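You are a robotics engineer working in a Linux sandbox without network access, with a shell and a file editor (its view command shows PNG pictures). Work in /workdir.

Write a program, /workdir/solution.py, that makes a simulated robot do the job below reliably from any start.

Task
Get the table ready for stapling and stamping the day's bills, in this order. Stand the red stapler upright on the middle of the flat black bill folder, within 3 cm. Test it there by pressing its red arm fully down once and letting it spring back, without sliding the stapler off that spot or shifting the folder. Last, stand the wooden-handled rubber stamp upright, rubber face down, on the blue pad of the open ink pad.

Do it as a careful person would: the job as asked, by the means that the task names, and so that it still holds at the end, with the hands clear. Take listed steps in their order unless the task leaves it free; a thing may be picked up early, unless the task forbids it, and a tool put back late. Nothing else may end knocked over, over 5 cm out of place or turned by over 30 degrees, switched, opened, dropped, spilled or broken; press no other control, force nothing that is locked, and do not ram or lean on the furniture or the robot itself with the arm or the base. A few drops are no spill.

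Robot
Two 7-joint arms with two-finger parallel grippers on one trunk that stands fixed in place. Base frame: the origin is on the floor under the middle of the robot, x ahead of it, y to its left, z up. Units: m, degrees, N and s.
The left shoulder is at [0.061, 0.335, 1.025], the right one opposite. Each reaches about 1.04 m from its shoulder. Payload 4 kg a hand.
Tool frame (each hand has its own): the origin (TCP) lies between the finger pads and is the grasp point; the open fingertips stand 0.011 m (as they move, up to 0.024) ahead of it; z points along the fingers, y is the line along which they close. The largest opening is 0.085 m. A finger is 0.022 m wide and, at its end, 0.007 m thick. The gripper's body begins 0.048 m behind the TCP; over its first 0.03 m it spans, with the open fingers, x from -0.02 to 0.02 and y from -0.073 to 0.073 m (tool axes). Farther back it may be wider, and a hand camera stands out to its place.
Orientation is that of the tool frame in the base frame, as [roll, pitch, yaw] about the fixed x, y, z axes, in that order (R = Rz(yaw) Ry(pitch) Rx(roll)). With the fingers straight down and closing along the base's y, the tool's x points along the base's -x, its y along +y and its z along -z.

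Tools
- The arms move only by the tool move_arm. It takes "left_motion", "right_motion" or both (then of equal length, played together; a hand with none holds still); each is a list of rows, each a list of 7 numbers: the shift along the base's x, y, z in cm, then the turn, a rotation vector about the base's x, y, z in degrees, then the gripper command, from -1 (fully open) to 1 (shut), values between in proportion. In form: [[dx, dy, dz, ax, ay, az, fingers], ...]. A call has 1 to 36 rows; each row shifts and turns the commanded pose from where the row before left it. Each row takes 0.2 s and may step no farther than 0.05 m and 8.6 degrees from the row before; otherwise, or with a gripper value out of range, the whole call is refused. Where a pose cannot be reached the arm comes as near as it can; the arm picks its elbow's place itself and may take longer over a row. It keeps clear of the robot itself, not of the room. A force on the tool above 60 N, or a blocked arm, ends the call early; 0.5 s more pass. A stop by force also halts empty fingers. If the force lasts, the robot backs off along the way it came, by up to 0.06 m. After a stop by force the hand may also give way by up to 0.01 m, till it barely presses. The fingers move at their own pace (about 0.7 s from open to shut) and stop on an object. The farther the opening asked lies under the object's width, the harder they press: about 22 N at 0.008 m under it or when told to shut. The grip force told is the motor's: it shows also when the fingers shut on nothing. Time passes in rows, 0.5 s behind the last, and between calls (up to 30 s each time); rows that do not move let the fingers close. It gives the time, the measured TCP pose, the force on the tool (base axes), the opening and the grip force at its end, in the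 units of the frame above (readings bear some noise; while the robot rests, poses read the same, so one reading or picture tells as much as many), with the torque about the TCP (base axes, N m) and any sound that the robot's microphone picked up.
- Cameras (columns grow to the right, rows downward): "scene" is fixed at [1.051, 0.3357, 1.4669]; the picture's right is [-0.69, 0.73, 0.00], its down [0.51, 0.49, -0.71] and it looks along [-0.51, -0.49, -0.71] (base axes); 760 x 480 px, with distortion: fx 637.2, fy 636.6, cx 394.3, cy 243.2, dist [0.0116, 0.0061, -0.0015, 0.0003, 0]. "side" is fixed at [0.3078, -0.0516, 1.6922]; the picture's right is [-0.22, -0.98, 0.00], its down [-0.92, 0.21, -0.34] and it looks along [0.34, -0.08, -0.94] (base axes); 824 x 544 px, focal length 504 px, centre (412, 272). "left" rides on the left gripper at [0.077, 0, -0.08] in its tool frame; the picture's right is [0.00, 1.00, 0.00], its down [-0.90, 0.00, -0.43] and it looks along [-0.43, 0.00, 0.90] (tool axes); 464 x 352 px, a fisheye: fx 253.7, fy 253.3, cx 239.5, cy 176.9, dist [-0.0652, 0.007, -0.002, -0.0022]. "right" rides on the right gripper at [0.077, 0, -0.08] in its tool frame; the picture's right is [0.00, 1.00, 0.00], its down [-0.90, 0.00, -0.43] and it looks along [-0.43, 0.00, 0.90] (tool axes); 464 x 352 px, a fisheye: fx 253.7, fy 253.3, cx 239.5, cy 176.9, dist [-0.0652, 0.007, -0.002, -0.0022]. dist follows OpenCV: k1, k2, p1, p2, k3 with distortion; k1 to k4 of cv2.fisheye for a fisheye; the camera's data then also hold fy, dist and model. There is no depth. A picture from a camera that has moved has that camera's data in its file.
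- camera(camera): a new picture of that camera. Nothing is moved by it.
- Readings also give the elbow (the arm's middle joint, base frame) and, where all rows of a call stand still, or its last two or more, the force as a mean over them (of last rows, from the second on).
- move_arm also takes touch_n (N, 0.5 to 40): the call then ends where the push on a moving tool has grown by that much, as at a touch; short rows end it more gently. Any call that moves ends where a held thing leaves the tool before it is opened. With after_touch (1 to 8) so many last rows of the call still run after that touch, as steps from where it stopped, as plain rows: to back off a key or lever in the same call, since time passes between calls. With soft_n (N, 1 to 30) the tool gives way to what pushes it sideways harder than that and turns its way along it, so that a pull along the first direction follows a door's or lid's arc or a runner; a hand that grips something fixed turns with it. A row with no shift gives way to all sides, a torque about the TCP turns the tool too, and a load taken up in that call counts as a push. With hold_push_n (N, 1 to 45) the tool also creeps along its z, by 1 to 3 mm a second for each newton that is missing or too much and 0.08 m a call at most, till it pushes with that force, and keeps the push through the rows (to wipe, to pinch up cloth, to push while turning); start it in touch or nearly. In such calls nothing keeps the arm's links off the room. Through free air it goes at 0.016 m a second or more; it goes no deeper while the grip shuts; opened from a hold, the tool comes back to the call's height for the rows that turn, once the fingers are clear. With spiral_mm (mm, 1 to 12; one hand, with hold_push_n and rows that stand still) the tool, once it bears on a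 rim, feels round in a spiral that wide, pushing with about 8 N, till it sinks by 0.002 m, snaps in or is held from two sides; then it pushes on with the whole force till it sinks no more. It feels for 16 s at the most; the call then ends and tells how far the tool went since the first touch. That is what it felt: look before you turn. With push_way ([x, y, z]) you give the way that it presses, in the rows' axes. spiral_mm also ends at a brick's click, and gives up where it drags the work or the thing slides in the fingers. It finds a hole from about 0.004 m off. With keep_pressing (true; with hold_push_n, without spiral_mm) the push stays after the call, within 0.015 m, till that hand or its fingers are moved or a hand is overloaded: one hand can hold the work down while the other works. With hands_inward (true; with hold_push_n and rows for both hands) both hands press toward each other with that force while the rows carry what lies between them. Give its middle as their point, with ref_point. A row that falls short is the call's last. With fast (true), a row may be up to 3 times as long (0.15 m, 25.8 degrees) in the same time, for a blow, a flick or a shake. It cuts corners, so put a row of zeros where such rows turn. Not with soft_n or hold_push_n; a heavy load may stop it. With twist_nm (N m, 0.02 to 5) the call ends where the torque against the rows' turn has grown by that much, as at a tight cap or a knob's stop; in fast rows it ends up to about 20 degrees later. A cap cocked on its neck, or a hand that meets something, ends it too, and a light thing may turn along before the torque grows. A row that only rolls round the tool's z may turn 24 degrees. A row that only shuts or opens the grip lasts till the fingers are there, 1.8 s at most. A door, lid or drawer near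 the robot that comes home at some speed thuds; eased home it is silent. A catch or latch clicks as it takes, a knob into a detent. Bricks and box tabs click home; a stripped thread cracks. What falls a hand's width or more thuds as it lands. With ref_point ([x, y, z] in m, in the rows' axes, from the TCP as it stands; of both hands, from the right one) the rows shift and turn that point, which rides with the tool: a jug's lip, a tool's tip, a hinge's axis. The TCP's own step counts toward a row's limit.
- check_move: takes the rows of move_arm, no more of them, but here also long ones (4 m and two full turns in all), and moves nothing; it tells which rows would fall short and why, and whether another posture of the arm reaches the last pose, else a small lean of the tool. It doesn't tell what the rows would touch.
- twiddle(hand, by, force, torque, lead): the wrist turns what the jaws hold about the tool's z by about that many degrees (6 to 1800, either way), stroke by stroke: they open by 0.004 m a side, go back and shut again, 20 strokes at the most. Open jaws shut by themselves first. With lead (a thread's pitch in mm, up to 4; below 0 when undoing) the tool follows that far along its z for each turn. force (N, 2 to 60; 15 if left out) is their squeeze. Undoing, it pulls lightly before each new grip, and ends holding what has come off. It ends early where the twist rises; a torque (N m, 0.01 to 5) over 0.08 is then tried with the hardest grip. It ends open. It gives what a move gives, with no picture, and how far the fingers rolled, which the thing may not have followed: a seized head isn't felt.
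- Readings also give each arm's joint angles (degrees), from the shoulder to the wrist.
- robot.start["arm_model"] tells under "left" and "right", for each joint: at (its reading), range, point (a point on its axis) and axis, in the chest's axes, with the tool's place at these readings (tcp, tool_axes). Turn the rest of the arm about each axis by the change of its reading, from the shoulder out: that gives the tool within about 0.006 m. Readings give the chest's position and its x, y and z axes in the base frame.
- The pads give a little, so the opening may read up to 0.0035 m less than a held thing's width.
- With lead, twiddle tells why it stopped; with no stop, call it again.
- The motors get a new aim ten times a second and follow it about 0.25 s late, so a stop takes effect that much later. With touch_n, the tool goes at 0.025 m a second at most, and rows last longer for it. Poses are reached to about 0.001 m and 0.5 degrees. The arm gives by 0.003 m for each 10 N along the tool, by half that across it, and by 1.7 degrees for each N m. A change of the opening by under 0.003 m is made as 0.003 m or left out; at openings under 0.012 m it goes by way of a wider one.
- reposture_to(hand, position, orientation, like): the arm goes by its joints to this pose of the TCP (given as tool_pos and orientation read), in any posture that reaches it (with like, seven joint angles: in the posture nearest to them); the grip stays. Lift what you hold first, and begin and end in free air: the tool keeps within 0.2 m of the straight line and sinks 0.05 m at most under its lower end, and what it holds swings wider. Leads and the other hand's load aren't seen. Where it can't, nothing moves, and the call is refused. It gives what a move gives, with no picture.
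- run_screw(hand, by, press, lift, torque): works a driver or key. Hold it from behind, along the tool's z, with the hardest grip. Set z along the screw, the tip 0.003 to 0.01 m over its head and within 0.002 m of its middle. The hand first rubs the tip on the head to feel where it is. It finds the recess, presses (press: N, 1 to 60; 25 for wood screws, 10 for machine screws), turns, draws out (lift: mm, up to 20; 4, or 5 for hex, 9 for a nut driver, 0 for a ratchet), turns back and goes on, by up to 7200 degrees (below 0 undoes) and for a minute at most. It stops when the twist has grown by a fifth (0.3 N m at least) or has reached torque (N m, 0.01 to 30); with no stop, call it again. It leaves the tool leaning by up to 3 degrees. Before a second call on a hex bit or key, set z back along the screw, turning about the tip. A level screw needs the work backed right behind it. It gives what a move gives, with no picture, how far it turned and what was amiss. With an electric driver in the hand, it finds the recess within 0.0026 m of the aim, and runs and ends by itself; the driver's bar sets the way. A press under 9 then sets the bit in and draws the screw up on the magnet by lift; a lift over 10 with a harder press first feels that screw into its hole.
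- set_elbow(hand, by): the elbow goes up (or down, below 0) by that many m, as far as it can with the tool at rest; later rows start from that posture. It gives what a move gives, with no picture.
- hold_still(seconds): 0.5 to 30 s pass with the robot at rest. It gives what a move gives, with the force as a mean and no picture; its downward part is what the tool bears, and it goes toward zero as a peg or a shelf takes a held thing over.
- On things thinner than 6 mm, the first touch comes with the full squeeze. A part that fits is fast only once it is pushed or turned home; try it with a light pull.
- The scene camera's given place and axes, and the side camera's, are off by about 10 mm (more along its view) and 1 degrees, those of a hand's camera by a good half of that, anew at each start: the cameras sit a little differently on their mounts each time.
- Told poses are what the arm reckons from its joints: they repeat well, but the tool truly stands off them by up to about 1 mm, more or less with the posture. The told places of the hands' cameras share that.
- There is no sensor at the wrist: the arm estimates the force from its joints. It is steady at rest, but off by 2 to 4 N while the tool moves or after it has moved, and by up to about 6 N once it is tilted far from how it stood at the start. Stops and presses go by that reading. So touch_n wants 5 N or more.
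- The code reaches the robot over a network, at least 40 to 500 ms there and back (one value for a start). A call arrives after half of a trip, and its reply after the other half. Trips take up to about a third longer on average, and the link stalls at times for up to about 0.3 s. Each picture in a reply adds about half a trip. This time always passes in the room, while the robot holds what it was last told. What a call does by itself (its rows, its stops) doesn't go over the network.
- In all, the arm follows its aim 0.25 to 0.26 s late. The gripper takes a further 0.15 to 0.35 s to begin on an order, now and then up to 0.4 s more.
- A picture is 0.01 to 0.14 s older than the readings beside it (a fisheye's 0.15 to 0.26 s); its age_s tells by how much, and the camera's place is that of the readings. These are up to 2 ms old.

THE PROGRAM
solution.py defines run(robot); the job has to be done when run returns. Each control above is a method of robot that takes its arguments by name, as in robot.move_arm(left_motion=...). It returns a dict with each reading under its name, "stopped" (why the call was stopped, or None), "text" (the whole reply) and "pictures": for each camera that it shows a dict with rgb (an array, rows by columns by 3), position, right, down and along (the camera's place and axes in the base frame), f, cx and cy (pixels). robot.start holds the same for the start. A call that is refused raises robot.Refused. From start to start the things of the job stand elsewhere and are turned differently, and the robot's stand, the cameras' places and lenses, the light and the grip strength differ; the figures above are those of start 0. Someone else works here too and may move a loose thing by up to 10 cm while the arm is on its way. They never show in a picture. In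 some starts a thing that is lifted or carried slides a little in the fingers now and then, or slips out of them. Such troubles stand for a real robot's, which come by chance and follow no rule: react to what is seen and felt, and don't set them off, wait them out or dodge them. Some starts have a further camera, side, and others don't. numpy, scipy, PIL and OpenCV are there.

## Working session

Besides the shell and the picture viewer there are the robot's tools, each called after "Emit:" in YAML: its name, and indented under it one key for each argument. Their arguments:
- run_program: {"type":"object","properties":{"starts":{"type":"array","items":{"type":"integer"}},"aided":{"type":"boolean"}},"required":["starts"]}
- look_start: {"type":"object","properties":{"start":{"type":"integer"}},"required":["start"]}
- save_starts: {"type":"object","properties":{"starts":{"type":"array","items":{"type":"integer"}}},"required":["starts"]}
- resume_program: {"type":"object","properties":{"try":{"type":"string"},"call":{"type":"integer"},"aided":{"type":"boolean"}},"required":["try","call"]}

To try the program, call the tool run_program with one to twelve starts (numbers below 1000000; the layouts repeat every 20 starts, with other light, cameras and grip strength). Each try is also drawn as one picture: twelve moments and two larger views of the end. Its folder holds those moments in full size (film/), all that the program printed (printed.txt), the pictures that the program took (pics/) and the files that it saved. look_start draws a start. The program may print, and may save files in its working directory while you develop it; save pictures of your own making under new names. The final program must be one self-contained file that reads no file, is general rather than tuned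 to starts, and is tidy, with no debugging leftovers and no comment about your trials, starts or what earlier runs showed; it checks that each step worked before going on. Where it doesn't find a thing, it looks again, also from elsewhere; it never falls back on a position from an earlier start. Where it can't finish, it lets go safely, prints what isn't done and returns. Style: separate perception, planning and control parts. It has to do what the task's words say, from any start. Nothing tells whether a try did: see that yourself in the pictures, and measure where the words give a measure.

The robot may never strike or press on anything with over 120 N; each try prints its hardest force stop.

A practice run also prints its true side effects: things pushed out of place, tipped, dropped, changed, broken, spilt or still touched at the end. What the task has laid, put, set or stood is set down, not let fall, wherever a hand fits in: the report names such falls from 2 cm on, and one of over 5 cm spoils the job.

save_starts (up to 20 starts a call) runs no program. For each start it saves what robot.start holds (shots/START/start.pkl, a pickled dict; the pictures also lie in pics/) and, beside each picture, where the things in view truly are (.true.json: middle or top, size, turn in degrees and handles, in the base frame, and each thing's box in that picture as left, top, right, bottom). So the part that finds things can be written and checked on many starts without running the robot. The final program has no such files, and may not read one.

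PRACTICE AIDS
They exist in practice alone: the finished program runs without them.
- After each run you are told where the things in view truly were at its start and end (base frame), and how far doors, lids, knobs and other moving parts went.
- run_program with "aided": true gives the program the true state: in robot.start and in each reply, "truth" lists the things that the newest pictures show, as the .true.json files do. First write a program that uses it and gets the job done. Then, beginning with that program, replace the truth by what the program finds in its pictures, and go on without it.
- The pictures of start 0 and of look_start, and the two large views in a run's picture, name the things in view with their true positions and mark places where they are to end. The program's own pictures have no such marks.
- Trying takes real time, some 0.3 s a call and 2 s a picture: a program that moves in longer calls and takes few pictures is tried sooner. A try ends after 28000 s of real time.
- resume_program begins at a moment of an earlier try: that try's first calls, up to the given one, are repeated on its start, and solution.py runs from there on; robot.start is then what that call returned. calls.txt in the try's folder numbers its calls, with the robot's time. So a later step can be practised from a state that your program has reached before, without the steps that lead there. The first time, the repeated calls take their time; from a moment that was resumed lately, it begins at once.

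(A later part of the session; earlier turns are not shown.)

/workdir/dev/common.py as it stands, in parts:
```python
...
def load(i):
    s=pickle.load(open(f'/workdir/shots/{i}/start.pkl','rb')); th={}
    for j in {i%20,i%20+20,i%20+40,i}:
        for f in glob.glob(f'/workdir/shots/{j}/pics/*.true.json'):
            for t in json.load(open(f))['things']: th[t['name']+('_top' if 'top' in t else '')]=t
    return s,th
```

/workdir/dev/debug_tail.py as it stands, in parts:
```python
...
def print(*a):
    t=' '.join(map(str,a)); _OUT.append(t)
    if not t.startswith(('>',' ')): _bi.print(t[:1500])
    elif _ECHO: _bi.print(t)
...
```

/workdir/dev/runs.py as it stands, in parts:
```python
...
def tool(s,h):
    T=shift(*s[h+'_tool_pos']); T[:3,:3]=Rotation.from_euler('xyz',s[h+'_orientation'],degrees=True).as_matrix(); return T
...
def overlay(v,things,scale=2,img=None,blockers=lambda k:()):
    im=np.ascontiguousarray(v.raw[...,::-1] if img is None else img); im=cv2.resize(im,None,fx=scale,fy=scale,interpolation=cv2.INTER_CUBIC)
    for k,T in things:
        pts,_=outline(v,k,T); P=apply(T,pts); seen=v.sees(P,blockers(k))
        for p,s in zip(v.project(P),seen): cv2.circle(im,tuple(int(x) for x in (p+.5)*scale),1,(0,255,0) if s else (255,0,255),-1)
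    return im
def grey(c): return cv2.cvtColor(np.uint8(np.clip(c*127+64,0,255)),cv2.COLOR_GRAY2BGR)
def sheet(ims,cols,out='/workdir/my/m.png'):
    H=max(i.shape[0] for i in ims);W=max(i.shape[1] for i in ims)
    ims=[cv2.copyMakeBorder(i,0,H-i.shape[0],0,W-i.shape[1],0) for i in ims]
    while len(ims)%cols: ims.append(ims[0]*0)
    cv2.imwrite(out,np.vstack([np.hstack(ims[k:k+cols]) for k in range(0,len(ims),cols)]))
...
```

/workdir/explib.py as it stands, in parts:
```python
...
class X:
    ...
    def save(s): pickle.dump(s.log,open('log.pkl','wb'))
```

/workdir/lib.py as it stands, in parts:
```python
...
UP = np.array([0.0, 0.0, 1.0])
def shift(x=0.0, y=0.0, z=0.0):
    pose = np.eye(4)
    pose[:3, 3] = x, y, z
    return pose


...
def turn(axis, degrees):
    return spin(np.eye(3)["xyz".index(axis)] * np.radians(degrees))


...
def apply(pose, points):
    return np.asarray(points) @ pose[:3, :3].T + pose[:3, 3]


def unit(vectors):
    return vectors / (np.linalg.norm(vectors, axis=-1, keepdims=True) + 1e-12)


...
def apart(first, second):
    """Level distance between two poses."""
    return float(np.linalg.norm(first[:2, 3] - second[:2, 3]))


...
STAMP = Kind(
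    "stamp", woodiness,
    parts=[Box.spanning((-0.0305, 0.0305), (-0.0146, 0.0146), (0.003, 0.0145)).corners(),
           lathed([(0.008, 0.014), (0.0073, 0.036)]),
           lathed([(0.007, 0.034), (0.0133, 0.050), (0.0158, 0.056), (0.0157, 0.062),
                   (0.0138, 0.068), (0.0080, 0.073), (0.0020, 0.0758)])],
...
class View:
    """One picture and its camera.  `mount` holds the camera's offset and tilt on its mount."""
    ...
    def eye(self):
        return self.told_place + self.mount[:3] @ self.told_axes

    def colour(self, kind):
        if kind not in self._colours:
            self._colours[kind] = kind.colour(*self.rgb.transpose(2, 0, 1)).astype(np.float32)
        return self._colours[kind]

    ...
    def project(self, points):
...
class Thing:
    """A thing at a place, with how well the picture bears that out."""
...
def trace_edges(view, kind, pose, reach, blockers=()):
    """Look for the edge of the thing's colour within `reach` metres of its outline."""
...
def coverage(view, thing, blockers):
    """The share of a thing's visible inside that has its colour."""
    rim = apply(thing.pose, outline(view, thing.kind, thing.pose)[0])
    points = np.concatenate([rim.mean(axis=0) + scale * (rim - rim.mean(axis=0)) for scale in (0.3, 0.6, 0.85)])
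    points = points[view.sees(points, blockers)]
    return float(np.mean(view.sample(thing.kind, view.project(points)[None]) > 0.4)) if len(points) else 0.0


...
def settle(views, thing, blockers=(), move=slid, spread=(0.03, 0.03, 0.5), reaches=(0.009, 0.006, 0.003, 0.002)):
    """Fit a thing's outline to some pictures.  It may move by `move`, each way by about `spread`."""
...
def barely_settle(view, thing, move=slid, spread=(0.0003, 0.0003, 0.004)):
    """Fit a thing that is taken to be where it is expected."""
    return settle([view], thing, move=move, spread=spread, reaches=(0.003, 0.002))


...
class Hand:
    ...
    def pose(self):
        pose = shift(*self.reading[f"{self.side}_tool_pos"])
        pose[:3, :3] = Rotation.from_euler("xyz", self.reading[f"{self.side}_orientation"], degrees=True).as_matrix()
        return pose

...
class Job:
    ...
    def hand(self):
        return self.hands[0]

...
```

```bash
cd /workdir && cat dev/test_fallen.py; cat dev/e2.py; cat mont.py; ls dev
```

```text
"""Planner with the stamp lying at random places: plays the plans through, stage by stage."""
import sys,time; sys.path[:0]=['.','dev']
from test_detect import *
class Fake:
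    def __init__(s,st): s.start=st
class FakeHand:
    def __init__(s,state): s.state=state; s.side=state.arm.side
def cases(i,N):
    s,th=load(i); j=Job(Fake(s)); P=j.planner
    for k in KINDS:
        if NAME[k] in th: j.scene.things[k]=Thing(k,truth(th,k),fit=1); j.scene._surveyed.append(truth(th,k)[:3,3]); k.crisp and j.scene._placings.append(j.scene.things[k])
    j.scene._toward_lid=5*j.scene.things[PAD].pose[:3,1]
    j.scene.things[STAPLER]=Thing(STAPLER,P.goals(STAPLER,FOLDER)[6][0])
    st=[P.park(h.state).end for h in j.hands]; j.hands=[FakeHand(x) for x in st]
    A,B=j.scene.things[STAMP].pose[:3,3].copy(),j.scene.things[PAD].pose[:3,3].copy(); rng=np.random.default_rng(i); foot=load_balls(STAMP,np.eye(4)); n=0
    while n<N:
        p=A+(B-A)*max(0,rng.uniform(-.5,1))+np.r_[rng.normal(0,.045,2),0]; T=shift(*p[:2],TABLE_HEIGHT)@turn('z',rng.uniform(0,360))@STAMP.fallen[rng.integers(2)]
        if clearance(T,foot,j.scene.boxes(without=(STAMP,)))<0: continue
        n+=1; yield j,st,T
def play(j,T):
    P=j.planner; story=[]
    for stage in range(3):
        j.scene.things[STAMP]=Thing(STAMP,T)
        try: g,ap=j.plan_transfer(STAMP,PAD)
        except Setback: return story+['FAIL']
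        held=np.linalg.inv(g.hold); d=P.straight(ap.end,T@g.reach,g.opening,(STAMP,)); l=P.lift(d.end,STAMP,held)
        j.scene.things[STAMP]=Thing(STAMP,l.end.pose@held)
        c,goal=P.best_carry(l.end,STAMP,held,P.goals(STAMP,PAD))
        if c: return story+['done']
        for spots in j.waypoints(STAMP,PAD):
            c,T=P.best_carry(l.end,STAMP,held,spots)
            if c: break
        if not c: return story+['FAIL-held']
        story.append('stood' if T[2,2]>.9 else 'laid')
    return story+['FAIL-loop']
def one(i):
    out=[]
    for n,(j,st,T) in enumerate(cases(i,int(sys.argv[3]))):
        t=time.time(); how=' '.join(play(j,T)); knob=apply(T,KNOB_MIDDLE)
        near=min((min(float(b.distance(knob+[0,0,-.01*(k in(PAD,FOLDER))])) for b in t_.boxes()),k.name) for k,t_ in j.scene.things.items() if k is not STAMP)
        out.append((how,f"{i}.{n} {how} knob({knob[0]:.3f},{knob[1]:.3f}) points {np.degrees(np.arctan2(T[1,2],T[0,2])):.0f} near {near[1]} {near[0]:.3f} {time.time()-t:.0f}s",time.time()-t))
    return out
if __name__=='__main__':
    from collections import Counter
    R=sum(Pool(2).map(one,range(int(sys.argv[1]),int(sys.argv[2])),1),[])
    for how,o,t in R:
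        if 'FAIL' in how or t>40: print(o)
    print(Counter(r[0] for r in R),'mean time',np.mean([r[2] for r in R]))
import glob
def sub(old,new):
    hits=[p for p in glob.glob('/workdir/src/*.py') if old in open(p).read()]
    assert len(hits)==1 and open(hits[0]).read().count(old)==1,(old,hits)
    s=open(hits[0]).read(); open(hits[0],'w').write(s.replace(old,new))
import sys,cv2,numpy as np,os
out,cols,scale=sys.argv[1],int(sys.argv[2]),float(sys.argv[3])
ims=[]
for f in sys.argv[4:]:
    im=cv2.imread(f); im=cv2.resize(im,None,fx=scale,fy=scale,interpolation=cv2.INTER_CUBIC if scale>1 else cv2.INTER_AREA)
    cv2.putText(im,os.path.basename(f)[:-4],(5,18),0,.55,(0,255,255),2); ims.append(im)
H=max(i.shape[0] for i in ims);W=max(i.shape[1] for i in ims)
ims=[cv2.copyMakeBorder(i,0,H-i.shape[0],0,W-i.shape[1],0) for i in ims]
while len(ims)%cols: ims.append(ims[0]*0)
cv2.imwrite(out,np.vstack([np.hstack(ims[k:k+cols]) for k in range(0,len(ims),cols)]))
allviews.py
colours.py
common.py
debug_tail.py
e2.py
ed.py
iktest.py
layouts.py
replay_views.py
resume_stamp_tail.py
runs.py
shape.py
show_false.py
test_detect.py
test_fallen.py
test_moved.py
test_plan.py
test_routes.py
test_survey.py
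```

```bash
cd /workdir && ls runs/021_start111/pics | grep png | sed -n 1,200p | tr '\n' ' '; P=runs/021_start111/pics; python mont.py my/m021.png 3 1.0 $P/118_left.png $P/121_left.png $P/149_right.png $P/153_right.png $P/168_right.png $P/174_right.png
```

```text
122_left.png 123_right.png 126_left.png 129_left.png 130_left.png 132_left.png 135_left.png 138_left.png 140_left.png 143_left.png 147_left.png 150_left.png 154_left.png 164_left.png 166_left.png 167_left.png 170_left.png 172_left.png 176_right.png 178_right.png 180_right.png 183_right.png 187_right.png 191_right.png 193_right.png 196_right.png 197_right.png 199_right.png 201_right.png 203_right.png 205_right.png 210_right.png 214_right.png 216_right.png 218_right.png 219_right.png 221_right.png 224_right.png 226_right.png 228_right.png 232_right.png 236_right.png 239_right.png 241_right.png 242_right.png 244_right.png 246_right.png 248_right.png 250_right.png 255_right.png 259_right.png 261_right.png 263_right.png 264_right.png 266_right.png 268_right.png 270_right.png 273_right.png 277_right.png 281_right.png 283_right.png 285_right.png 286_right.png 289_right.png 291_right.png 293_right.png 295_right.png 299_right.png [ WARN:0@0.014] global loadsave.cpp:275 findDecoder imread_('runs/021_start111/pics/118_left.png'): can't open/read file: check file path/integrity
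Traceback (most recent call last):
  File "/workdir/mont.py", line 5, in <module>
    im=cv2.imread(f); im=cv2.resize(im,None,fx=scale,fy=scale,interpolation=cv2.INTER_CUBIC if scale>1 else cv2.INTER_AREA)
                         ~~~~~~~~~~^^^^^^^^^^^^^^^^^^^^^^^^^^^^^^^^^^^^^^^^^^^^^^^^^^^^^^^^^^^^^^^^^^^^^^^^^^^^^^^^^^^^^^^^
cv2.error: OpenCV(4.12.0) /io/opencv/modules/imgproc/src/resize.cpp:4208: error: (-215:Assertion failed) !ssize.empty() in function 'resize'
```

```bash
cd /workdir && P=runs/021_start111/pics; python mont.py my/m021.png 3 1.0 $P/147_left.png $P/150_left.png $P/183_right.png $P/187_right.png $P/203_right.png $P/210_right.png
```

```text
(no output)
```

View /workdir/my/m021.png

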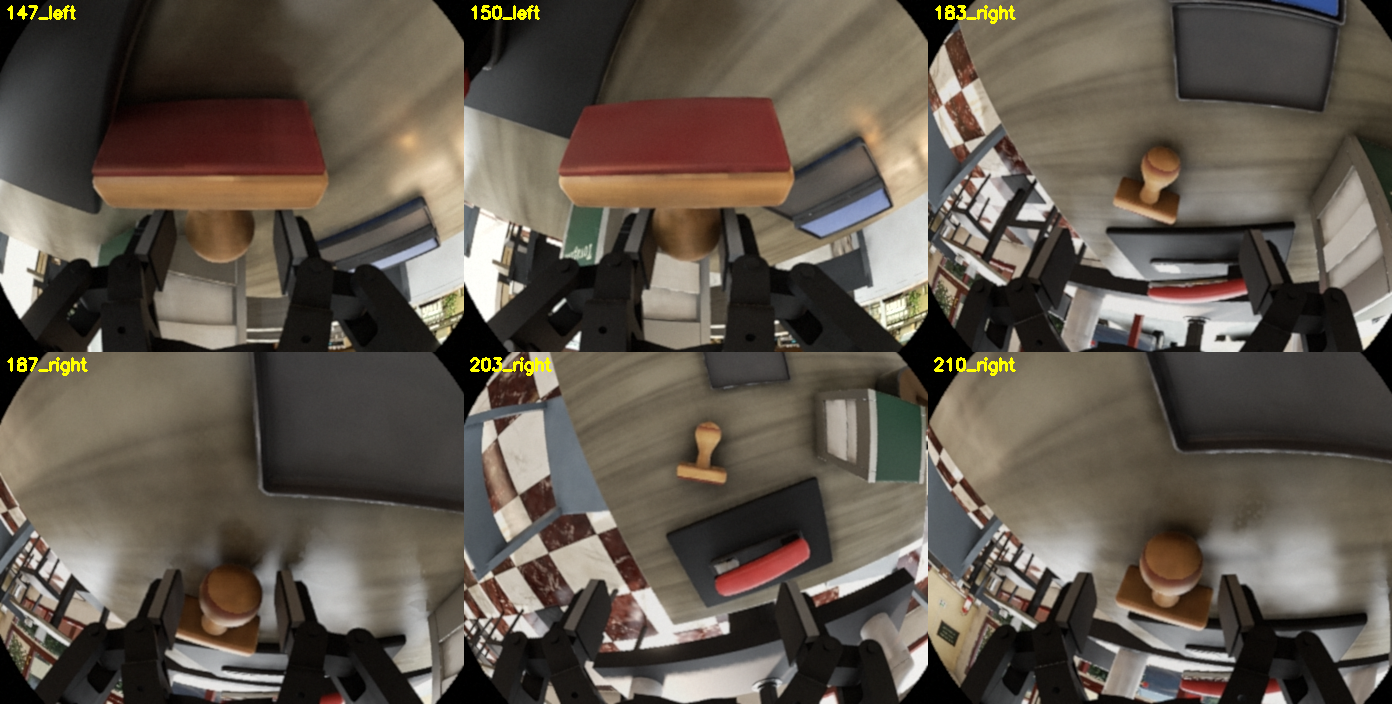

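```bash
cd /workdir && cat dev/replay_views.py dev/common.py dev/runs.py | head -120; cat runs/021_start111/pics/187_right.json
```

```text
"""Feed the hand pictures of a run to Scene.update, as the run did, and print the errors."""
from runs import *
import time
def err(t,th):
    x=th.get(NAME[t.kind]); c=np.array(x.get('centre',x.get('top'))); zc={STAPLER:.016,STAMP:.039,FOLDER:.006,PAD:.014}.get(t.kind,0); d=(apply(t.pose,[0,0,zc])-c)*1e3
    return f"{t.kind.name[:7]}({d[0]:.0f},{d[1]:.0f},{d[2]:.0f}/{wrap(heading(t.pose)-x['yaw']-180*(t.kind is STAPLER),t.kind.period):.0f}) f{t.fit:.2f} v{len(t.views)}"
def replay(name,last=999,out=print):
    S=Scene(); txt=open(f'/workdir/runs/{name}/debug.txt').read()
    used={int(n) for n in re.findall(r'#(\d+) camera \w+\n    update',txt)}
    i0=txt.rindex('survey',0,txt.index('> place_stapler'))
    for k in KINDS:
        m=re.findall(k.name+r'@\((.*?),(.*?),(.*?)\) h(\S+)',txt[:txt.index('> place_stapler')])
        if m: x,y,z,h=map(float,m[-1]); S.things[k]=Thing(k,shift(x,y,z)@turn('z',h))
    for i,c,v,th,hold in views_of(name):
        if hold or i>last: break
        if i in used:
            v.mount=S.mounts[c]; t=time.time(); r=S.update(v,c)
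            out(f'{name} #{i} {time.time()-t:.1f}s',np.round(np.r_[v.mount[:3]*1e3,np.degrees(v.mount[3:])],1).tolist(),'  '.join('GONE '+k.name if x is False else err(S.things[k],th) for k,x in r.items() if x is not None))
    return S
if __name__=='__main__':
    for n in sys.argv[1:]: replay(n)
import pickle,json,glob,numpy as np
def load(i):
    s=pickle.load(open(f'/workdir/shots/{i}/start.pkl','rb')); th={}
    for j in {i%20,i%20+20,i%20+40,i}:
        for f in glob.glob(f'/workdir/shots/{j}/pics/*.true.json'):
            for t in json.load(open(f))['things']: th[t['name']+('_top' if 'top' in t else '')]=t
    return s,th
import sys,glob,pickle,os,re; sys.path[:0]=['/workdir','/workdir/dev']
from lib import *
KINDS=JOB_KINDS+(TREE,DISPENSER)
cv2.setNumThreads(1)
NAME={STAPLER:'stapler',FOLDER:'bill folder',STAMP:'rubber stamp',PAD:'ink pad_top',TREE:'small potted tree',DISPENSER:'napkin dispenser'}
def tool(s,h):
    T=shift(*s[h+'_tool_pos']); T[:3,:3]=Rotation.from_euler('xyz',s[h+'_orientation'],degrees=True).as_matrix(); return T
def load_run(name):
    d=f'/workdir/runs/{name}'; L=pickle.load(open(d+'/log.pkl','rb'))
    files=sorted(f for f in glob.glob(d+'/pics/*.png') if not os.path.basename(f).startswith('000_')); k=0
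    for m,kw,r in L:
        for c,p in r['pictures'].items():
            if m=='start': f=f'{d}/pics/000_{c}.png'
            else: f=files[k]; k+=1; assert f.endswith(c+'.png'),(f,c)
            p['rgb']=cv2.imread(f)[...,::-1].copy(); p['file']=f
    return L
def truth_pose(th,k):
    t=th[NAME[k]]; c=t.get('centre',t.get('top')); z=t['foot_top_z'][0] if k in(STAPLER,STAMP) else .75
    return shift(c[0],c[1],z)@turn('z',t['yaw']+(180 if k is STAPLER else 0))
def views_of(name):
    """(index, camera, View, truth dict, holding)"""
    L=load_run(name); th={}; last=L[0][2]; txt=open(f'/workdir/runs/{name}/debug.txt').read(); mounts={}
    for cam,mt in re.findall(r'camera (left|right)\n(?:    in hand.*\n)?    update \S+ mount(\[.*\])',txt):
        m=np.array(eval(mt)); mounts[cam]=np.r_[m[:3]/1e3,np.radians(m[3:])]
    for i,(m,kw,r) in enumerate(L):
        for x in r.get('truth') or []: th[x['name']+('_top' if 'top' in x else '')]=x
        if 'left_tool_pos' in r: last=r
        for c,p in r['pictures'].items():
            hand=c in('left','right')
            v=View(p,mounts.get(c),tool(last,c) if hand else None,last[c+'_width'] if hand else .085); v.raw=p['rgb']
            yield i,c,v,dict(th),hand and last[c+'_grasp_force']>5
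def overlay(v,things,scale=2,img=None,blockers=lambda k:()):
    im=np.ascontiguousarray(v.raw[...,::-1] if img is None else img); im=cv2.resize(im,None,fx=scale,fy=scale,interpolation=cv2.INTER_CUBIC)
    for k,T in things:
        pts,_=outline(v,k,T); P=apply(T,pts); seen=v.sees(P,blockers(k))
        for p,s in zip(v.project(P),seen): cv2.circle(im,tuple(int(x) for x in (p+.5)*scale),1,(0,255,0) if s else (255,0,255),-1)
    return im
def grey(c): return cv2.cvtColor(np.uint8(np.clip(c*127+64,0,255)),cv2.COLOR_GRAY2BGR)
def sheet(ims,cols,out='/workdir/my/m.png'):
    H=max(i.shape[0] for i in ims);W=max(i.shape[1] for i in ims)
    ims=[cv2.copyMakeBorder(i,0,H-i.shape[0],0,W-i.shape[1],0) for i in ims]
    while len(ims)%cols: ims.append(ims[0]*0)
    cv2.imwrite(out,np.vstack([np.hstack(ims[k:k+cols]) for k in range(0,len(ims),cols)]))
def label(im,t): cv2.putText(im,t,(5,18),0,.55,(0,255,255),2); return im
{"position": [0.7165, -0.0813, 0.8283], "right": [-0.2304, -0.9569, -0.177], "down": [-0.7121, 0.0418, 0.7008], "along": [-0.6632, 0.2875, -0.6911], "f": 253.7, "cx": 239.5, "cy": 176.9, "fy": 253.3, "dist": [-0.0652, 0.007, -0.002, -0.0022], "model": "fisheye", "age_s": 0.252}
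```

```bash
cd /workdir && export OMP_NUM_THREADS=1 OPENBLAS_NUM_THREADS=1 && cat > my/t1.py <<'EOF'
import sys; sys.path[:0]=['/workdir','/workdir/dev']
from runs import *
d='/workdir/runs/021_start111'
L=pickle.load(open(d+'/log.pkl','rb'))
cams=[i for i,(m,kw,r) in enumerate(L) if m=='camera']
files=sorted(f for f in glob.glob(d+'/pics/*.png'))
print(len(cams),len(files))
def view(n,mount):
    f=files[cams.index(n)]; c=L[n][1]['camera']; p=dict(L[n][2]['pictures'][c]); p['rgb']=cv2.imread(f)[...,::-1].copy()
    last=[r for m,kw,r in L[:n+1] if 'left_tool_pos' in r][-1]
    v=View(p,np.r_[np.array(mount[:3])/1e3,np.radians(mount[3:])],tool(last,c),last[c+'_width']); v.raw=p['rgb']; return v
print([x for x in L[59][2]['truth'] if 'stamp' in x['name']])
ims=[]
m=[5.3,-3.0,-2.8,-0.1,0.1,-0.3]
T=shift(.565,-.018,.766)@turn('z',62)@turn('x',90)
for n in (53,55,59,74):
    v=view(n,m); th=Thing(STAMP,T)
    a=barely_settle(v,th); b=settle([v],th,reaches=(.006,.003,.002))
    print(n,a.fit,a.shown,b.fit,apart(b.pose,T),coverage(v,th,()))
    c=v.project(apply(T,[0,0,.04])).astype(int); x0,y0=np.clip(c-70,0,[464-140,352-140])
    for img in (None,grey(v.colour(STAMP))):
        ims.append(overlay(v,[(STAMP,T)],3,img)[y0*3:y0*3+420,x0*3:x0*3+420])
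sheet(ims[::2]+ims[1::2],4)
EOF
python my/t1.py
```

```text
68 68
[{'name': 'rubber stamp', 'centre': [0.596, -0.036, 0.766], 'size': [0.062, 0.032, 0.078], 'yaw': 61.0, 'tilt': 89, 'foot_top_z': [0.749, 0.782], 'handles': [[0.615, -0.046, 0.766]]}]
53 0.7033306152213381 1.0 0.7000036188485728 0.00031221604500050244 0.7163120567375887
55 0.460439312519533 1.0 0.6070304675648096 0.002896465417094939 0.7579365079365079
59 0.3798156042783623 0.6964285714285714 0.6131316359123009 0.008965639067011472 0.8115942028985508
74 0.6551921264102222 1.0 0.5939378216752972 0.00039800046228746604 0.7481481481481481
```

View /workdir/my/m.png

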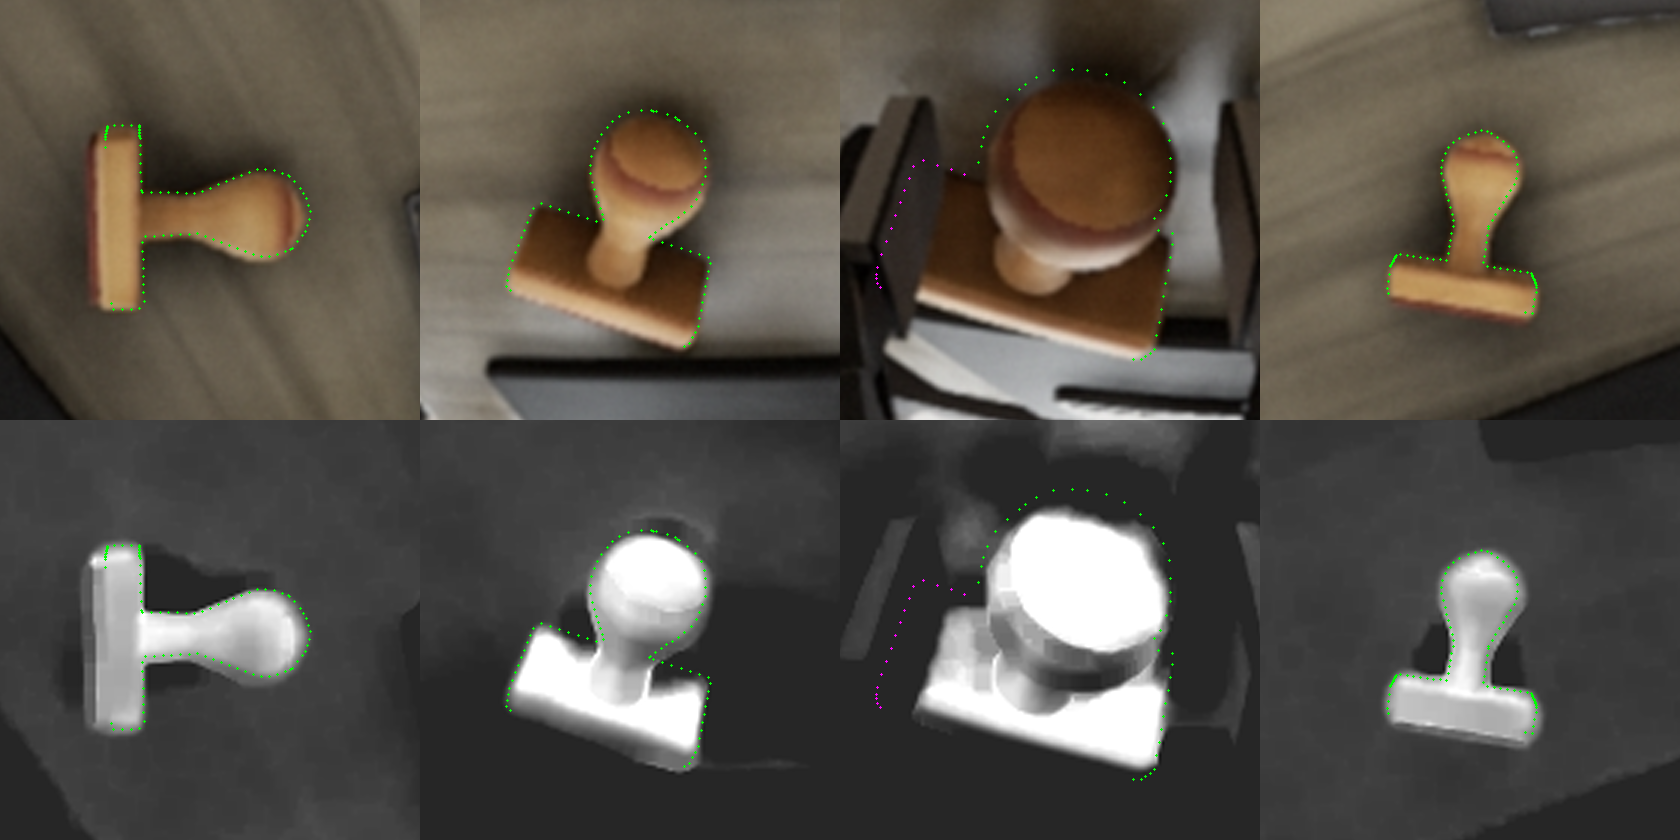

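```bash
cd /workdir && cat dev/shape.py; grep -l "stamp@.*ttilt8[0-9]\|stamp@.*ttilt9[0-9]" runs/*/debug.txt; grep -h "stamp@.*ttilt8[0-9]\|stamp@.*ttilt9[0-9]" runs/01[0-9]*/debug.txt | grep -v "in hand" | cut -c1-130 | shuf -n 30 --random-source=lib.py; echo; grep -h "stamp@.*ttilt0" runs/016*/debug.txt | grep -v "in hand" | cut -c1-130 | shuf -n 20 --random-source=lib.py
```

```text
import pickle,numpy as np,cv2
from scipy.spatial.transform import Rotation as Rot
from scipy.optimize import least_squares
from scipy import ndimage as ndi
class V:
    def __init__(s,p):
        s.rgb=p['rgb'].astype(np.float32); s.o=np.array(p['position']); A=np.array([p['right'],p['down'],p['along']])
        u,_,vt=np.linalg.svd(A); s.A=u@vt; s.p=p
    def proj(s,P,m):
        c=(P-s.o)@s.A.T-m[:3]; c=c@Rot.from_rotvec(m[3:6]).as_matrix()
        r=np.hypot(c[:,0],c[:,1]); t=np.arctan2(r,c[:,2]); k=s.p['dist']; t2=t*t
        d=t*(1+t2*(k[0]+t2*(k[1]+t2*(k[2]+t2*k[3]))))/np.maximum(r,1e-9)
        return np.c_[c[:,0]*d*s.p['f']+s.p['cx'],c[:,1]*d*s.p['fy']+s.p['cy']]
    def eye(s,m): return s.o+m[:3]@s.A
def feat(v,n):
    R,G,B=v.rgb.transpose(2,0,1)
    if n=='pad': return (B-(R+G)/2)
    if n=='stapler': return R-G
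    if n=='stamp': return R-B
    if n=='folder': return -(R+G+B)/3
def box(x,y,z0,z1): return np.array([[a*x/2,b*y/2,c] for a in(-1,1) for b in(-1,1) for c in(z0,z1)])
def ring(r,z,n=24):
    a=np.arange(n)*2*np.pi/n; return np.c_[r*np.cos(a),r*np.sin(a),np.full(n,z)]
SZ=np.array([.02,.026,.034,.042,.05,.056,.062,.068,.073,.076,.078])
SX=np.array([-.070,-.066,-.05,-.025,0,.025,.05,.062,.068,.071])
def parts(n,th):
    if n=='pad': return [box(th[0],th[1],th[2],th[2])]
    if n=='folder': return [box(th[0],th[1],0,.012)]
    if n=='stamp':
        return [box(th[0],th[1],th[2],th[3])]+[np.r_[ring(th[4+i],SZ[i] if i else th[3]),ring(th[5+i],SZ[i+1])] for i in range(len(SZ)-1)]
    if n=='stapler':
        k=len(SX); w,zb,zt=th[:k],th[k:2*k],th[2*k:3*k]; e=th[3*k]; xs=th[3*k+1]+SX*th[3*k+2]
        a=np.linspace(0,np.pi,11); S=[]
        for i in range(k):
            y=w[i]*np.sign(np.cos(a))*np.abs(np.cos(a))**e; z=zb[i]+(zt[i]-zb[i])*np.abs(np.sin(a))**e
            S.append(np.c_[np.full(11,xs[i]),y,z])
        return [np.r_[S[i],S[i+1]] for i in range(k-1)]
def place(P,q): return P@Rot.from_euler('z',q[2]).as_matrix().T+[q[0],q[1],.75]
def contour(v,m,W):
    eye=v.eye(m); c=np.concatenate(W).mean(0)-eye; c/=np.linalg.norm(c); a=np.cross(c,[.3,.5,.1]); a/=np.linalg.norm(a); B=np.array([a,np.cross(c,a),c])
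    def g(P): d=(P-eye)@B.T; return d[:,:2]/d[:,2:]*254
    H=[]; off=np.cumsum([0]+[len(w) for w in W]); out=[]
    for w in W:
        u=g(w).astype(np.float32); H.append(cv2.convexHull(u,returnPoints=False)[:,0])
    for j,(w,h) in enumerate(zip(W,H)):
        u=g(w); 
        for i0,i1 in zip(h,np.roll(h,-1)):
            L=np.linalg.norm(u[i1]-u[i0]); 
            if L<.3: continue
            n=max(1,int(L/2.5)); t=u[i1]-u[i0]; nr=np.array([t[1],-t[0]])/L
            if nr@(u[i0]-u[h].mean(0))<0: nr=-nr
            for f in (np.arange(n)+.5)/n:
                P=w[i0]*(1-f)+w[i1]*f; p=g(P[None])[0]+nr*.3
                if any(k!=j and cv2.pointPolygonTest(g(W[k])[H[k]].astype(np.float32),tuple(map(float,p)),False)>=0 for k in range(len(W))): continue
                dist=np.linalg.norm(P-eye); out.append((off[j]+i0,off[j]+i1,f,*(P+(nr@B[:2])*dist/254)))
    return np.array(out)
def measure(v,m,n,W,rng):
    C=contour(v,m,W); A=np.concatenate(W); i0,i1,f=C[:,0].astype(int),C[:,1].astype(int),C[:,2:3]
    P=A[i0]*(1-f)+A[i1]*f; p=v.proj(P,m); t=v.proj(P+(A[i1]-A[i0])*.01,m)-p; t/=np.linalg.norm(t,axis=1,keepdims=True)+1e-12
    nr=np.c_[t[:,1],-t[:,0]]; nr*=np.sign(((v.proj(C[:,3:],m)-p)*nr).sum(1))[:,None]
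    s=np.arange(-rng-3,rng+3.01,.25); X=p[:,None]+s[None,:,None]*nr[:,None]
    F=ndi.map_coordinates(feat(v,n),[X[...,1],X[...,0]],order=1,mode='nearest')
    D=-ndi.gaussian_filter1d(F,4,axis=1,order=1)*4; D[:,:12]=0; D[:,-12:]=0
    k=D.argmax(1); st=D.max(1)
    ok=(st>(6 if n!='folder' else 8))&(p[:,0]>8)&(p[:,0]<456)&(p[:,1]>5)&(p[:,1]<346)&(np.hypot(p[:,0]-239,p[:,1]-177)<245)&~((p[:,1]>212)&(abs(p[:,0]-245)>70))
    return i0[ok],i1[ok],f[ok],(p+s[k][:,None]*nr)[ok],nr[ok]
if __name__=='__main__':
    log=[l for l in pickle.load(open('runs/003_start17/log.pkl','rb')) if l[0]=='left'][:14]
    views=[V(l[2]['pictures']['left']) for l in log]
    k=len(SX)
    th={'pad':np.array([.096,.058,.014]),'folder':np.array([.16,.24]),
        'stamp':np.array([.062,.032,.004,.02,.008,.0075,.007,.009,.013,.015,.0155,.014,.011,.007,.003]),
        'stapler':np.r_[[.013,.016,.017,.0175,.0175,.0175,.017,.016,.013,.009],.027+(SX+.07)*.1,[.04,.042,.045,.05,.053,.056,.057,.057,.055,.052],.6,0,1]}
    th0={n:t.copy() for n,t in th.items()}
    q0={'pad':np.array([.651,-.157,np.radians(153)]),'folder':np.array([.325,-.052,np.radians(-176)]),'stamp':np.array([.657,-.003,np.radians(4)]),'stapler':np.array([.55,.038,np.pi/2])}
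    q={n:a.copy() for n,a in q0.items()}; m=np.zeros(6); N=list(th)
    def unpack(x):
        m=x[:6]; o=6; q={};t={}
        for n in N: q[n]=x[o:o+3]; o+=3; t[n]=x[o:o+len(th0[n])]; o+=len(th0[n])
        return m,q,t
    for it,rng in enumerate([12,8,5,3,3,2,2]):
        M=[(v,n,measure(v,m,n,[place(p,q[n]) for p in parts(n,th[n])],rng)) for v in views for n in N]
        def res(x):
            m,q,t=unpack(x); A={n:place(np.concatenate(parts(n,t[n])),q[n]) for n in N}; r=[]
            for v,n,(i0,i1,f,p,nr) in M:
                if len(i0)>10: r.append(((v.proj(A[n][i0]*(1-f)+A[n][i1]*f,m)-p)*nr).sum(1))
            r=np.concatenate(r); res.r=r
            c=max(.5,rng/4); r=np.sign(r)*c*np.sqrt(np.log1p((r/c)**2))
            pr=[m[:3]/.004,m[3:]/.01]
            for n in N:
                pr.append((q[n]-q0[n])/([.0002,.0002,.004] if n=='stapler' else [.001,.001,.01])); d=t[n]-th0[n]
                sg=np.full(len(d),.0002 if it<2 else .002)
                if n=='stapler': sg[-3]*=50; sg[-1]*=10
                pr.append(d/sg)
            return np.r_[r,np.concatenate(pr)]
        x=np.r_[m,np.concatenate([np.r_[q[n],th[n]] for n in N])]
        x=least_squares(res,x,x_scale=.001,max_nfev=8).x; m,q,th=unpack(x); res(x)
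        print(it,len(res.r),np.median(abs(res.r)),np.round(m[:3]*1e3,1),np.round(np.degrees(m[3:]),2))
    np.set_printoptions(precision=4,suppress=True,linewidth=160)
    for n in N: print(n,q[n]-q0[n]); print(th[n] if n!='stapler' else (th[n][:3*k].reshape(3,k),th[n][3*k:],th[n][3*k+1]+SX*th[n][3*k+2]))
    pickle.dump((m,q,th),open('my/shape.pkl','wb'))
    ims=[]
    for i in [3,4,6,8,12,13]:
        v=views[i]; im=cv2.resize(v.rgb.astype(np.uint8)[:,:,::-1],None,fx=2,fy=2,interpolation=cv2.INTER_CUBIC)
        for n in N:
            W=[place(p,q[n]) for p in parts(n,th[n])]; C=contour(v,m,W); A=np.concatenate(W)
            P=A[C[:,0].astype(int)]*(1-C[:,2:3])+A[C[:,1].astype(int)]*C[:,2:3]
            for p in v.proj(P,m): cv2.circle(im,tuple(np.round(p*2+.5).astype(int).tolist()),1,(0,255,0),-1)
        ims.append(im[:520,100:850])
    cv2.imwrite('my/m.png',np.vstack([np.hstack(ims[i:i+2]) for i in(0,2,4)]))
runs/010_start4/debug.txt
runs/012_start4/debug.txt
runs/013_start20/debug.txt
runs/013_start27/debug.txt
runs/013_start33/debug.txt
runs/015_start4/debug.txt
runs/021_start111/debug.txt
      stamp@(0.666,-0.051,0.766) h6 tilt90 fit0.84 sh1.00 m0.68 ERR(-0,1,0)/-0 ttilt89
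      stamp@(0.673,-0.039,0.766) h169 tilt90 fit0.64 sh1.00 m0.64 ERR(0,2,0)/-0 ttilt89
      stamp@(0.818,-0.121,0.766) h87 tilt90 fit0.60 sh1.00 m0.72 ERR(0,-2,-1)/1 ttilt94
      stamp@(0.650,-0.094,0.766) h73 tilt90 fit0.68 sh1.00 m0.64 ERR(2,-1,0)/2 ttilt89
      stamp@(0.665,-0.051,0.766) h6 tilt90 fit0.82 sh1.00 m0.68 ERR(-0,1,0)/-0 ttilt89
      stamp@(0.818,-0.121,0.766) h87 tilt90 fit0.58 sh1.00 m0.72 ERR(-0,-2,-1)/1 ttilt94
      stamp@(0.671,-0.039,0.766) h170 tilt90 fit0.75 sh1.00 m0.64 ERR(-2,2,0)/1 ttilt89
      stamp@(0.586,-0.148,0.766) h12 tilt90 fit0.49 sh1.00 m0.43 ERR(3,-17,-11)/1 ttilt82
      stamp@(0.585,-0.148,0.766) h13 tilt90 fit0.48 sh1.00 m0.43 ERR(2,-17,-11)/2 ttilt82
      stamp@(0.626,0.022,0.766) h177 tilt90 fit0.46 sh1.00 m0.37 ERR(1,0,0)/3 ttilt89
      stamp@(0.649,-0.095,0.766) h72 tilt90 fit0.72 sh0.87 m0.64 ERR(1,-1,0)/1 ttilt89
      stamp@(0.819,-0.120,0.766) h87 tilt90 fit0.59 sh1.00 m0.72 ERR(1,-1,-1)/1 ttilt94
      stamp@(0.665,-0.051,0.766) h6 tilt90 fit0.83 sh1.00 m0.68 ERR(-1,1,0)/-0 ttilt89
      stamp@(0.626,0.022,0.766) h176 tilt90 fit0.55 sh1.00 m0.37 ERR(1,0,0)/2 ttilt89
      stamp@(0.585,-0.148,0.766) h14 tilt90 fit0.46 sh1.00 m0.43 ERR(2,-17,-11)/3 ttilt82
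      stamp@(0.650,-0.095,0.766) h72 tilt90 fit0.60 sh1.00 m0.64 ERR(2,-1,0)/1 ttilt89
      stamp@(0.645,-0.095,0.766) h71 tilt90 fit0.84 sh1.00 m0.64 ERR(-3,0,0)/-0 ttilt89
      stamp@(0.672,-0.040,0.766) h169 tilt90 fit0.80 sh1.00 m0.64 ERR(-1,1,0)/0 ttilt89
      stamp@(0.818,-0.121,0.766) h87 tilt90 fit0.57 sh1.00 m0.72 ERR(-0,-2,-1)/1 ttilt94
      stamp@(0.584,-0.148,0.766) h15 tilt90 fit0.44 sh1.00 m0.43 ERR(2,-17,-11)/4 ttilt82
      stamp@(0.671,-0.040,0.766) h169 tilt90 fit0.76 sh1.00 m0.64 ERR(-2,1,0)/0 ttilt89
      stamp@(0.666,-0.051,0.766) h6 tilt90 fit0.82 sh1.00 m0.68 ERR(-0,1,0)/-0 ttilt89
      stamp@(0.586,-0.148,0.766) h12 tilt90 fit0.49 sh1.00 m0.43 ERR(3,-17,-11)/1 ttilt82
      stamp@(0.818,-0.121,0.766) h87 tilt90 fit0.60 sh1.00 m0.72 ERR(-0,-2,-1)/1 ttilt94
      stamp@(0.626,0.021,0.766) h177 tilt90 fit0.41 sh0.94 m0.37 ERR(0,-1,0)/3 ttilt89
      stamp@(0.624,0.023,0.766) h174 tilt90 fit0.53 sh1.00 m0.37 ERR(-0,1,0)/-0 ttilt89
      stamp@(0.628,0.023,0.766) h178 tilt90 fit0.47 sh1.00 m0.37 ERR(1,1,0)/4 ttilt89
      stamp@(0.586,-0.147,0.766) h13 tilt90 fit0.50 sh1.00 m0.43 ERR(2,-17,-11)/2 ttilt82
      stamp@(0.625,0.023,0.766) h175 tilt90 fit0.55 sh1.00 m0.37 ERR(0,1,0)/1 ttilt89
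      stamp@(0.818,-0.120,0.766) h87 tilt90 fit0.61 sh1.00 m0.72 ERR(1,-1,-1)/1 ttilt94

      stamp@(0.862,0.034,0.750) h-3 tilt0 fit0.75 sh0.74 m0.00 ERR(-1,-2,0)/-2 ttilt0
      stamp@(0.746,-0.125,0.750) h9 tilt0 fit0.60 sh1.00 m0.00 ERR(-0,-2,0)/0 ttilt0
      stamp@(0.827,-0.026,0.750) h89 tilt0 fit0.00 sh0.00 m0.00 ERR(3,-0,0)/-1 ttilt0
      stamp@(0.727,-0.212,0.764) h87 tilt0 fit0.79 sh1.00 m0.00 ERR(1,0,0)/1 ttilt0
      stamp@(0.864,0.033,0.750) h-3 tilt0 fit0.55 sh1.00 m0.00 ERR(1,-3,0)/-2 ttilt0
      stamp@(0.586,-0.110,0.750) h85 tilt0 fit0.70 sh1.00 m0.00 ERR(5,-11,0)/3 ttilt0
      stamp@(0.867,0.064,0.764) h48 tilt0 fit0.58 sh1.00 m0.00 ERR(2,-1,0)/3 ttilt0
      stamp@(0.613,-0.076,0.750) h34 tilt0 fit0.81 sh1.00 m0.00 ERR(-1,-2,0)/1 ttilt0
      stamp@(0.769,-0.113,0.764) h2 tilt0 fit0.73 sh1.00 m0.00 ERR(-1,1,0)/2 ttilt0
      stamp@(0.614,-0.075,0.750) h33 tilt0 fit0.84 sh1.00 m0.00 ERR(-0,-1,0)/-0 ttilt0
      stamp@(0.826,-0.027,0.750) h90 tilt0 fit0.76 sh1.00 m0.00 ERR(2,-1,0)/-0 ttilt0
      stamp@(0.689,-0.038,0.750) h148 tilt0 fit0.75 sh1.00 m0.00 ERR(2,-5,0)/1 ttilt0
      stamp@(0.748,-0.126,0.750) h7 tilt0 fit0.67 sh0.97 m0.00 ERR(2,-3,0)/-2 ttilt0
      stamp@(0.613,-0.076,0.750) h33 tilt0 fit0.87 sh1.00 m0.00 ERR(-1,-2,0)/-0 ttilt0
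      stamp@(0.746,-0.125,0.750) h8 tilt0 fit0.92 sh0.79 m0.00 ERR(0,-2,0)/-1 ttilt0
      stamp@(0.861,0.035,0.750) h1 tilt0 fit0.75 sh1.00 m0.00 ERR(-2,-1,0)/2 ttilt0
      stamp@(0.580,-0.100,0.750) h83 tilt0 fit0.89 sh0.55 m0.00 ERR(-1,-1,0)/1 ttilt0
      stamp@(0.656,-0.009,0.750) h92 tilt0 fit0.56 sh1.00 m0.00 ERR(1,-1,0)/-3 ttilt0
      stamp@(0.897,-0.088,0.764) h-15 tilt0 fit0.80 sh1.00 m0.00 ERR(1,-1,0)/0 ttilt0
      stamp@(0.652,-0.131,0.764) h14 tilt0 fit0.72 sh1.00 m0.00 ERR(-1,-0,0)/-1 ttilt0
```

```bash
cd /workdir && export OMP_NUM_THREADS=1 OPENBLAS_NUM_THREADS=1 && cat > dev/stamp_data.py <<'EOF'
"""Collect close hand views of the resting stamp, with its true pose."""
from runs import *
def stamp_truth(t):
    c=np.array(t['centre'])
    if t['tilt']<3: return shift(c[0],c[1],c[2]-.039)@turn('z',t['yaw'])
    if 86<t['tilt']<92 and 'handles' in t:
        z=unit(np.array(t['handles'][0])-c); x=turn('z',t['yaw'])[:3,0]; z=np.cross(x,UP)*np.sign(np.cross(x,UP)@z); z=unit(z+[0,0,np.cos(np.radians(t['tilt']))])
        T=np.eye(4); T[:3,:3]=np.c_[x,np.cross(z,x),z]; T[:3,3]=c-.039*z; return T
out=[]
for d in sorted(glob.glob('/workdir/runs/01[0-9]_*'))+['/workdir/runs/021_start111']:
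    try: L=pickle.load(open(d+'/log.pkl','rb')); txt=open(d+'/debug.txt').read()
    except Exception: continue
    files=sorted(f for f in glob.glob(d+'/pics/*.png') if not os.path.basename(f).startswith('000_'))
    cams=[i for i,(m,kw,r) in enumerate(L) if m=='camera']
    if len(cams)!=len(files): print('skip',d,len(cams),len(files)); continue
    mounts={}
    for cam,mt in re.findall(r'camera (left|right)\n(?:    in hand.*\n)?    update \S+ mount(\[.*\])',txt):
        m=np.array(eval(mt)); mounts[cam]=np.r_[m[:3]/1e3,np.radians(m[3:])]
    n0=len(out)
    for n,f in zip(cams,files):
        c=L[n][1]['camera']
        if c not in mounts: continue
        t=[x for x in L[n][2].get('truth') or [] if x['name']=='rubber stamp']
        last=[r for m,kw,r in L[:n+1] if 'left_tool_pos' in r][-1]
        if not t or last[c+'_grasp_force']>5: continue
        T=stamp_truth(t[0]); p=dict(L[n][2]['pictures'][c])
        if T is None or T[2,3]>.772 or np.linalg.norm(np.array(p['position'])-T[:3,3])>.36: continue
        out.append(dict(file=f,pic=p,mount=mounts[c],tool=tool(last,c),w=last[c+'_width'],T=T))
    print(d,len(out)-n0)
pickle.dump(out,open('/workdir/my/stamp_views.pkl','wb'))
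print(len(out),sum(o['T'][2,2]<.5 for o in out))
EOF
python dev/stamp_data.py | tail -100 | awk '{printf "%s ", $0} END{print ""}' | sed 's#/workdir/runs/##g'
```

```text
010_start10 28 010_start2 19 010_start4 18 010_start9 26 011_start1 15 011_start12 9 011_start13 15 011_start14 9 011_start15 11 011_start16 9 011_start17 9 011_start18 11 011_start19 9 011_start5 15 012_start21 26 012_start25 27 012_start33 16 012_start37 11 012_start38 29 012_start4 21 013_start20 19 013_start21 25 013_start23 9 013_start26 27 013_start27 25 013_start32 28 013_start33 21 013_start35 18 013_start37 12 013_start38 26 014_start60 15 014_start61 20 014_start62 10 014_start63 13 014_start64 10 014_start65 16 014_start66 20 014_start67 16 014_start68 13 014_start69 13 014_start70 9 014_start71 14 015_start13 10 015_start20 25 015_start37 10 015_start4 18 015_start72 18 015_start73 12 015_start74 7 015_start75 9 015_start76 15 015_start77 15 015_start78 25 015_start79 16 016_start12 10 016_start13 17 016_start15 8 016_start20 14 016_start34 10 016_start35 9 016_start4 10 016_start5 19 016_start54 10 016_start6 13 016_start74 11 016_start78 12 017_start74 0 018_start74 10 019_start14 16 019_start16 10 019_start2 17 019_start3 7 019_start8 9 019_start9 12 021_start111 51 1167 76 
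```

```bash
cd /workdir && export OMP_NUM_THREADS=1 OPENBLAS_NUM_THREADS=1 && cat > dev/stamp_shape.py <<'EOF'
from runs import *
import lib
D=pickle.load(open('/workdir/my/stamp_views.pkl','rb')); rng=np.random.default_rng(0)
ly=[o for o in D if o['T'][2,2]<.5]; up=[o for o in D if o['T'][2,2]>.5]; up=[up[i] for i in rng.permutation(len(up))[:220]]
def mk(o):
    p=dict(o['pic']); p['rgb']=cv2.imread(o['file'])[...,::-1].copy(); v=View(p,o['mount'],o['tool'],o['w']); v.raw=p['rgb']; v.colour(STAMP); v.rgb=v.rgb.astype(np.uint8); return v
def score(views,quiet=False):
    R=[]
    for o,v in views:
        t=settle([v],Thing(STAMP,o['T']),reaches=(.006,.003,.002))
        if t.shown>.6: R.append((o['T'][2,2]<.5,t.fit,apart(t.pose,o['T']),(t.pose[:3,3]-o['T'][:3,3])@o['T'][:3,2]))
    R=np.array(R)
    for l in(0,1):
        r=R[R[:,0]==l]; print(' lying' if l else ' upright',len(r),'fit',np.percentile(r[:,1],[5,25,50,75]).round(2),'err mm',(1e3*np.percentile(r[:,2],[50,75,95])).round(1),'axial',(1e3*np.median(r[:,3])).round(1))
def support(views):
    S=[]
    for k,(o,v) in enumerate(views):
        t=settle([v],Thing(STAMP,o['T']),spread=(.0002,.0002,.004),reaches=(.004,.003))
        if t.shown<.6 or t.fit<.3: continue
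        T=t.pose; e=trace_edges(v,STAMP,T,.004); P=apply(T,e.points); px=v.project(P)
        J=np.stack([(v.project(P+1e-4*a)-px)/1e-4 for a in np.eye(3)],-1); g=np.einsum('ni,nij->nj',e.normals,J)
        off=((e.pixels-px)*e.normals).sum(1)/np.linalg.norm(g,axis=1); n=unit(g)@T[:3,:3]
        S+=[(k,o['T'][2,2]<.5,*p,*nn,f) for p,nn,f in zip(e.points,n,off)]
    return np.array(S)
if __name__=='__main__':
    views=[(o,mk(o)) for o in ly+up]; score(views); S=support(views); np.save('/workdir/my/support.npy',S)
    import matplotlib; matplotlib.use('Agg'); import matplotlib.pyplot as plt
    f,a=plt.subplots(2,3,figsize=(16,10))
    for l in(0,1):
        s=S[S[:,1]==l]; p,n,o=s[:,2:5],s[:,5:8],s[:,8]; blk=(p[:,2]<.0146)&(np.hypot(p[:,0],p[:,1])>.012)
        q=p+n*o[:,None]; a[l,0].plot(np.hypot(q[~blk,0],q[~blk,1])*1e3,q[~blk,2]*1e3,'.',ms=1); a[l,0].plot(np.hypot(p[~blk,0],p[~blk,1])*1e3,p[~blk,2]*1e3,'r.',ms=1); a[l,0].axis('equal'); a[l,0].grid()
        for j,ax in((1,0),(2,1)):
            m=blk&(np.abs(n[:,1-ax])<.2); ang=np.degrees(np.arctan2(n[m,2],np.abs(n[m,ax]))); a[l,j].plot(ang,o[m]*1e3,'.',ms=2); a[l,j].grid(); a[l,j].set_title('xy'[ax]+' offset against elevation of normal')
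    plt.tight_layout(); plt.savefig('/workdir/my/m.png',dpi=80)
EOF
python -c "import matplotlib" && time python dev/stamp_shape.py
```

```text
Traceback (most recent call last):
  File "<string>", line 1, in <module>
    import matplotlib
ModuleNotFoundError: No module named 'matplotlib'
```

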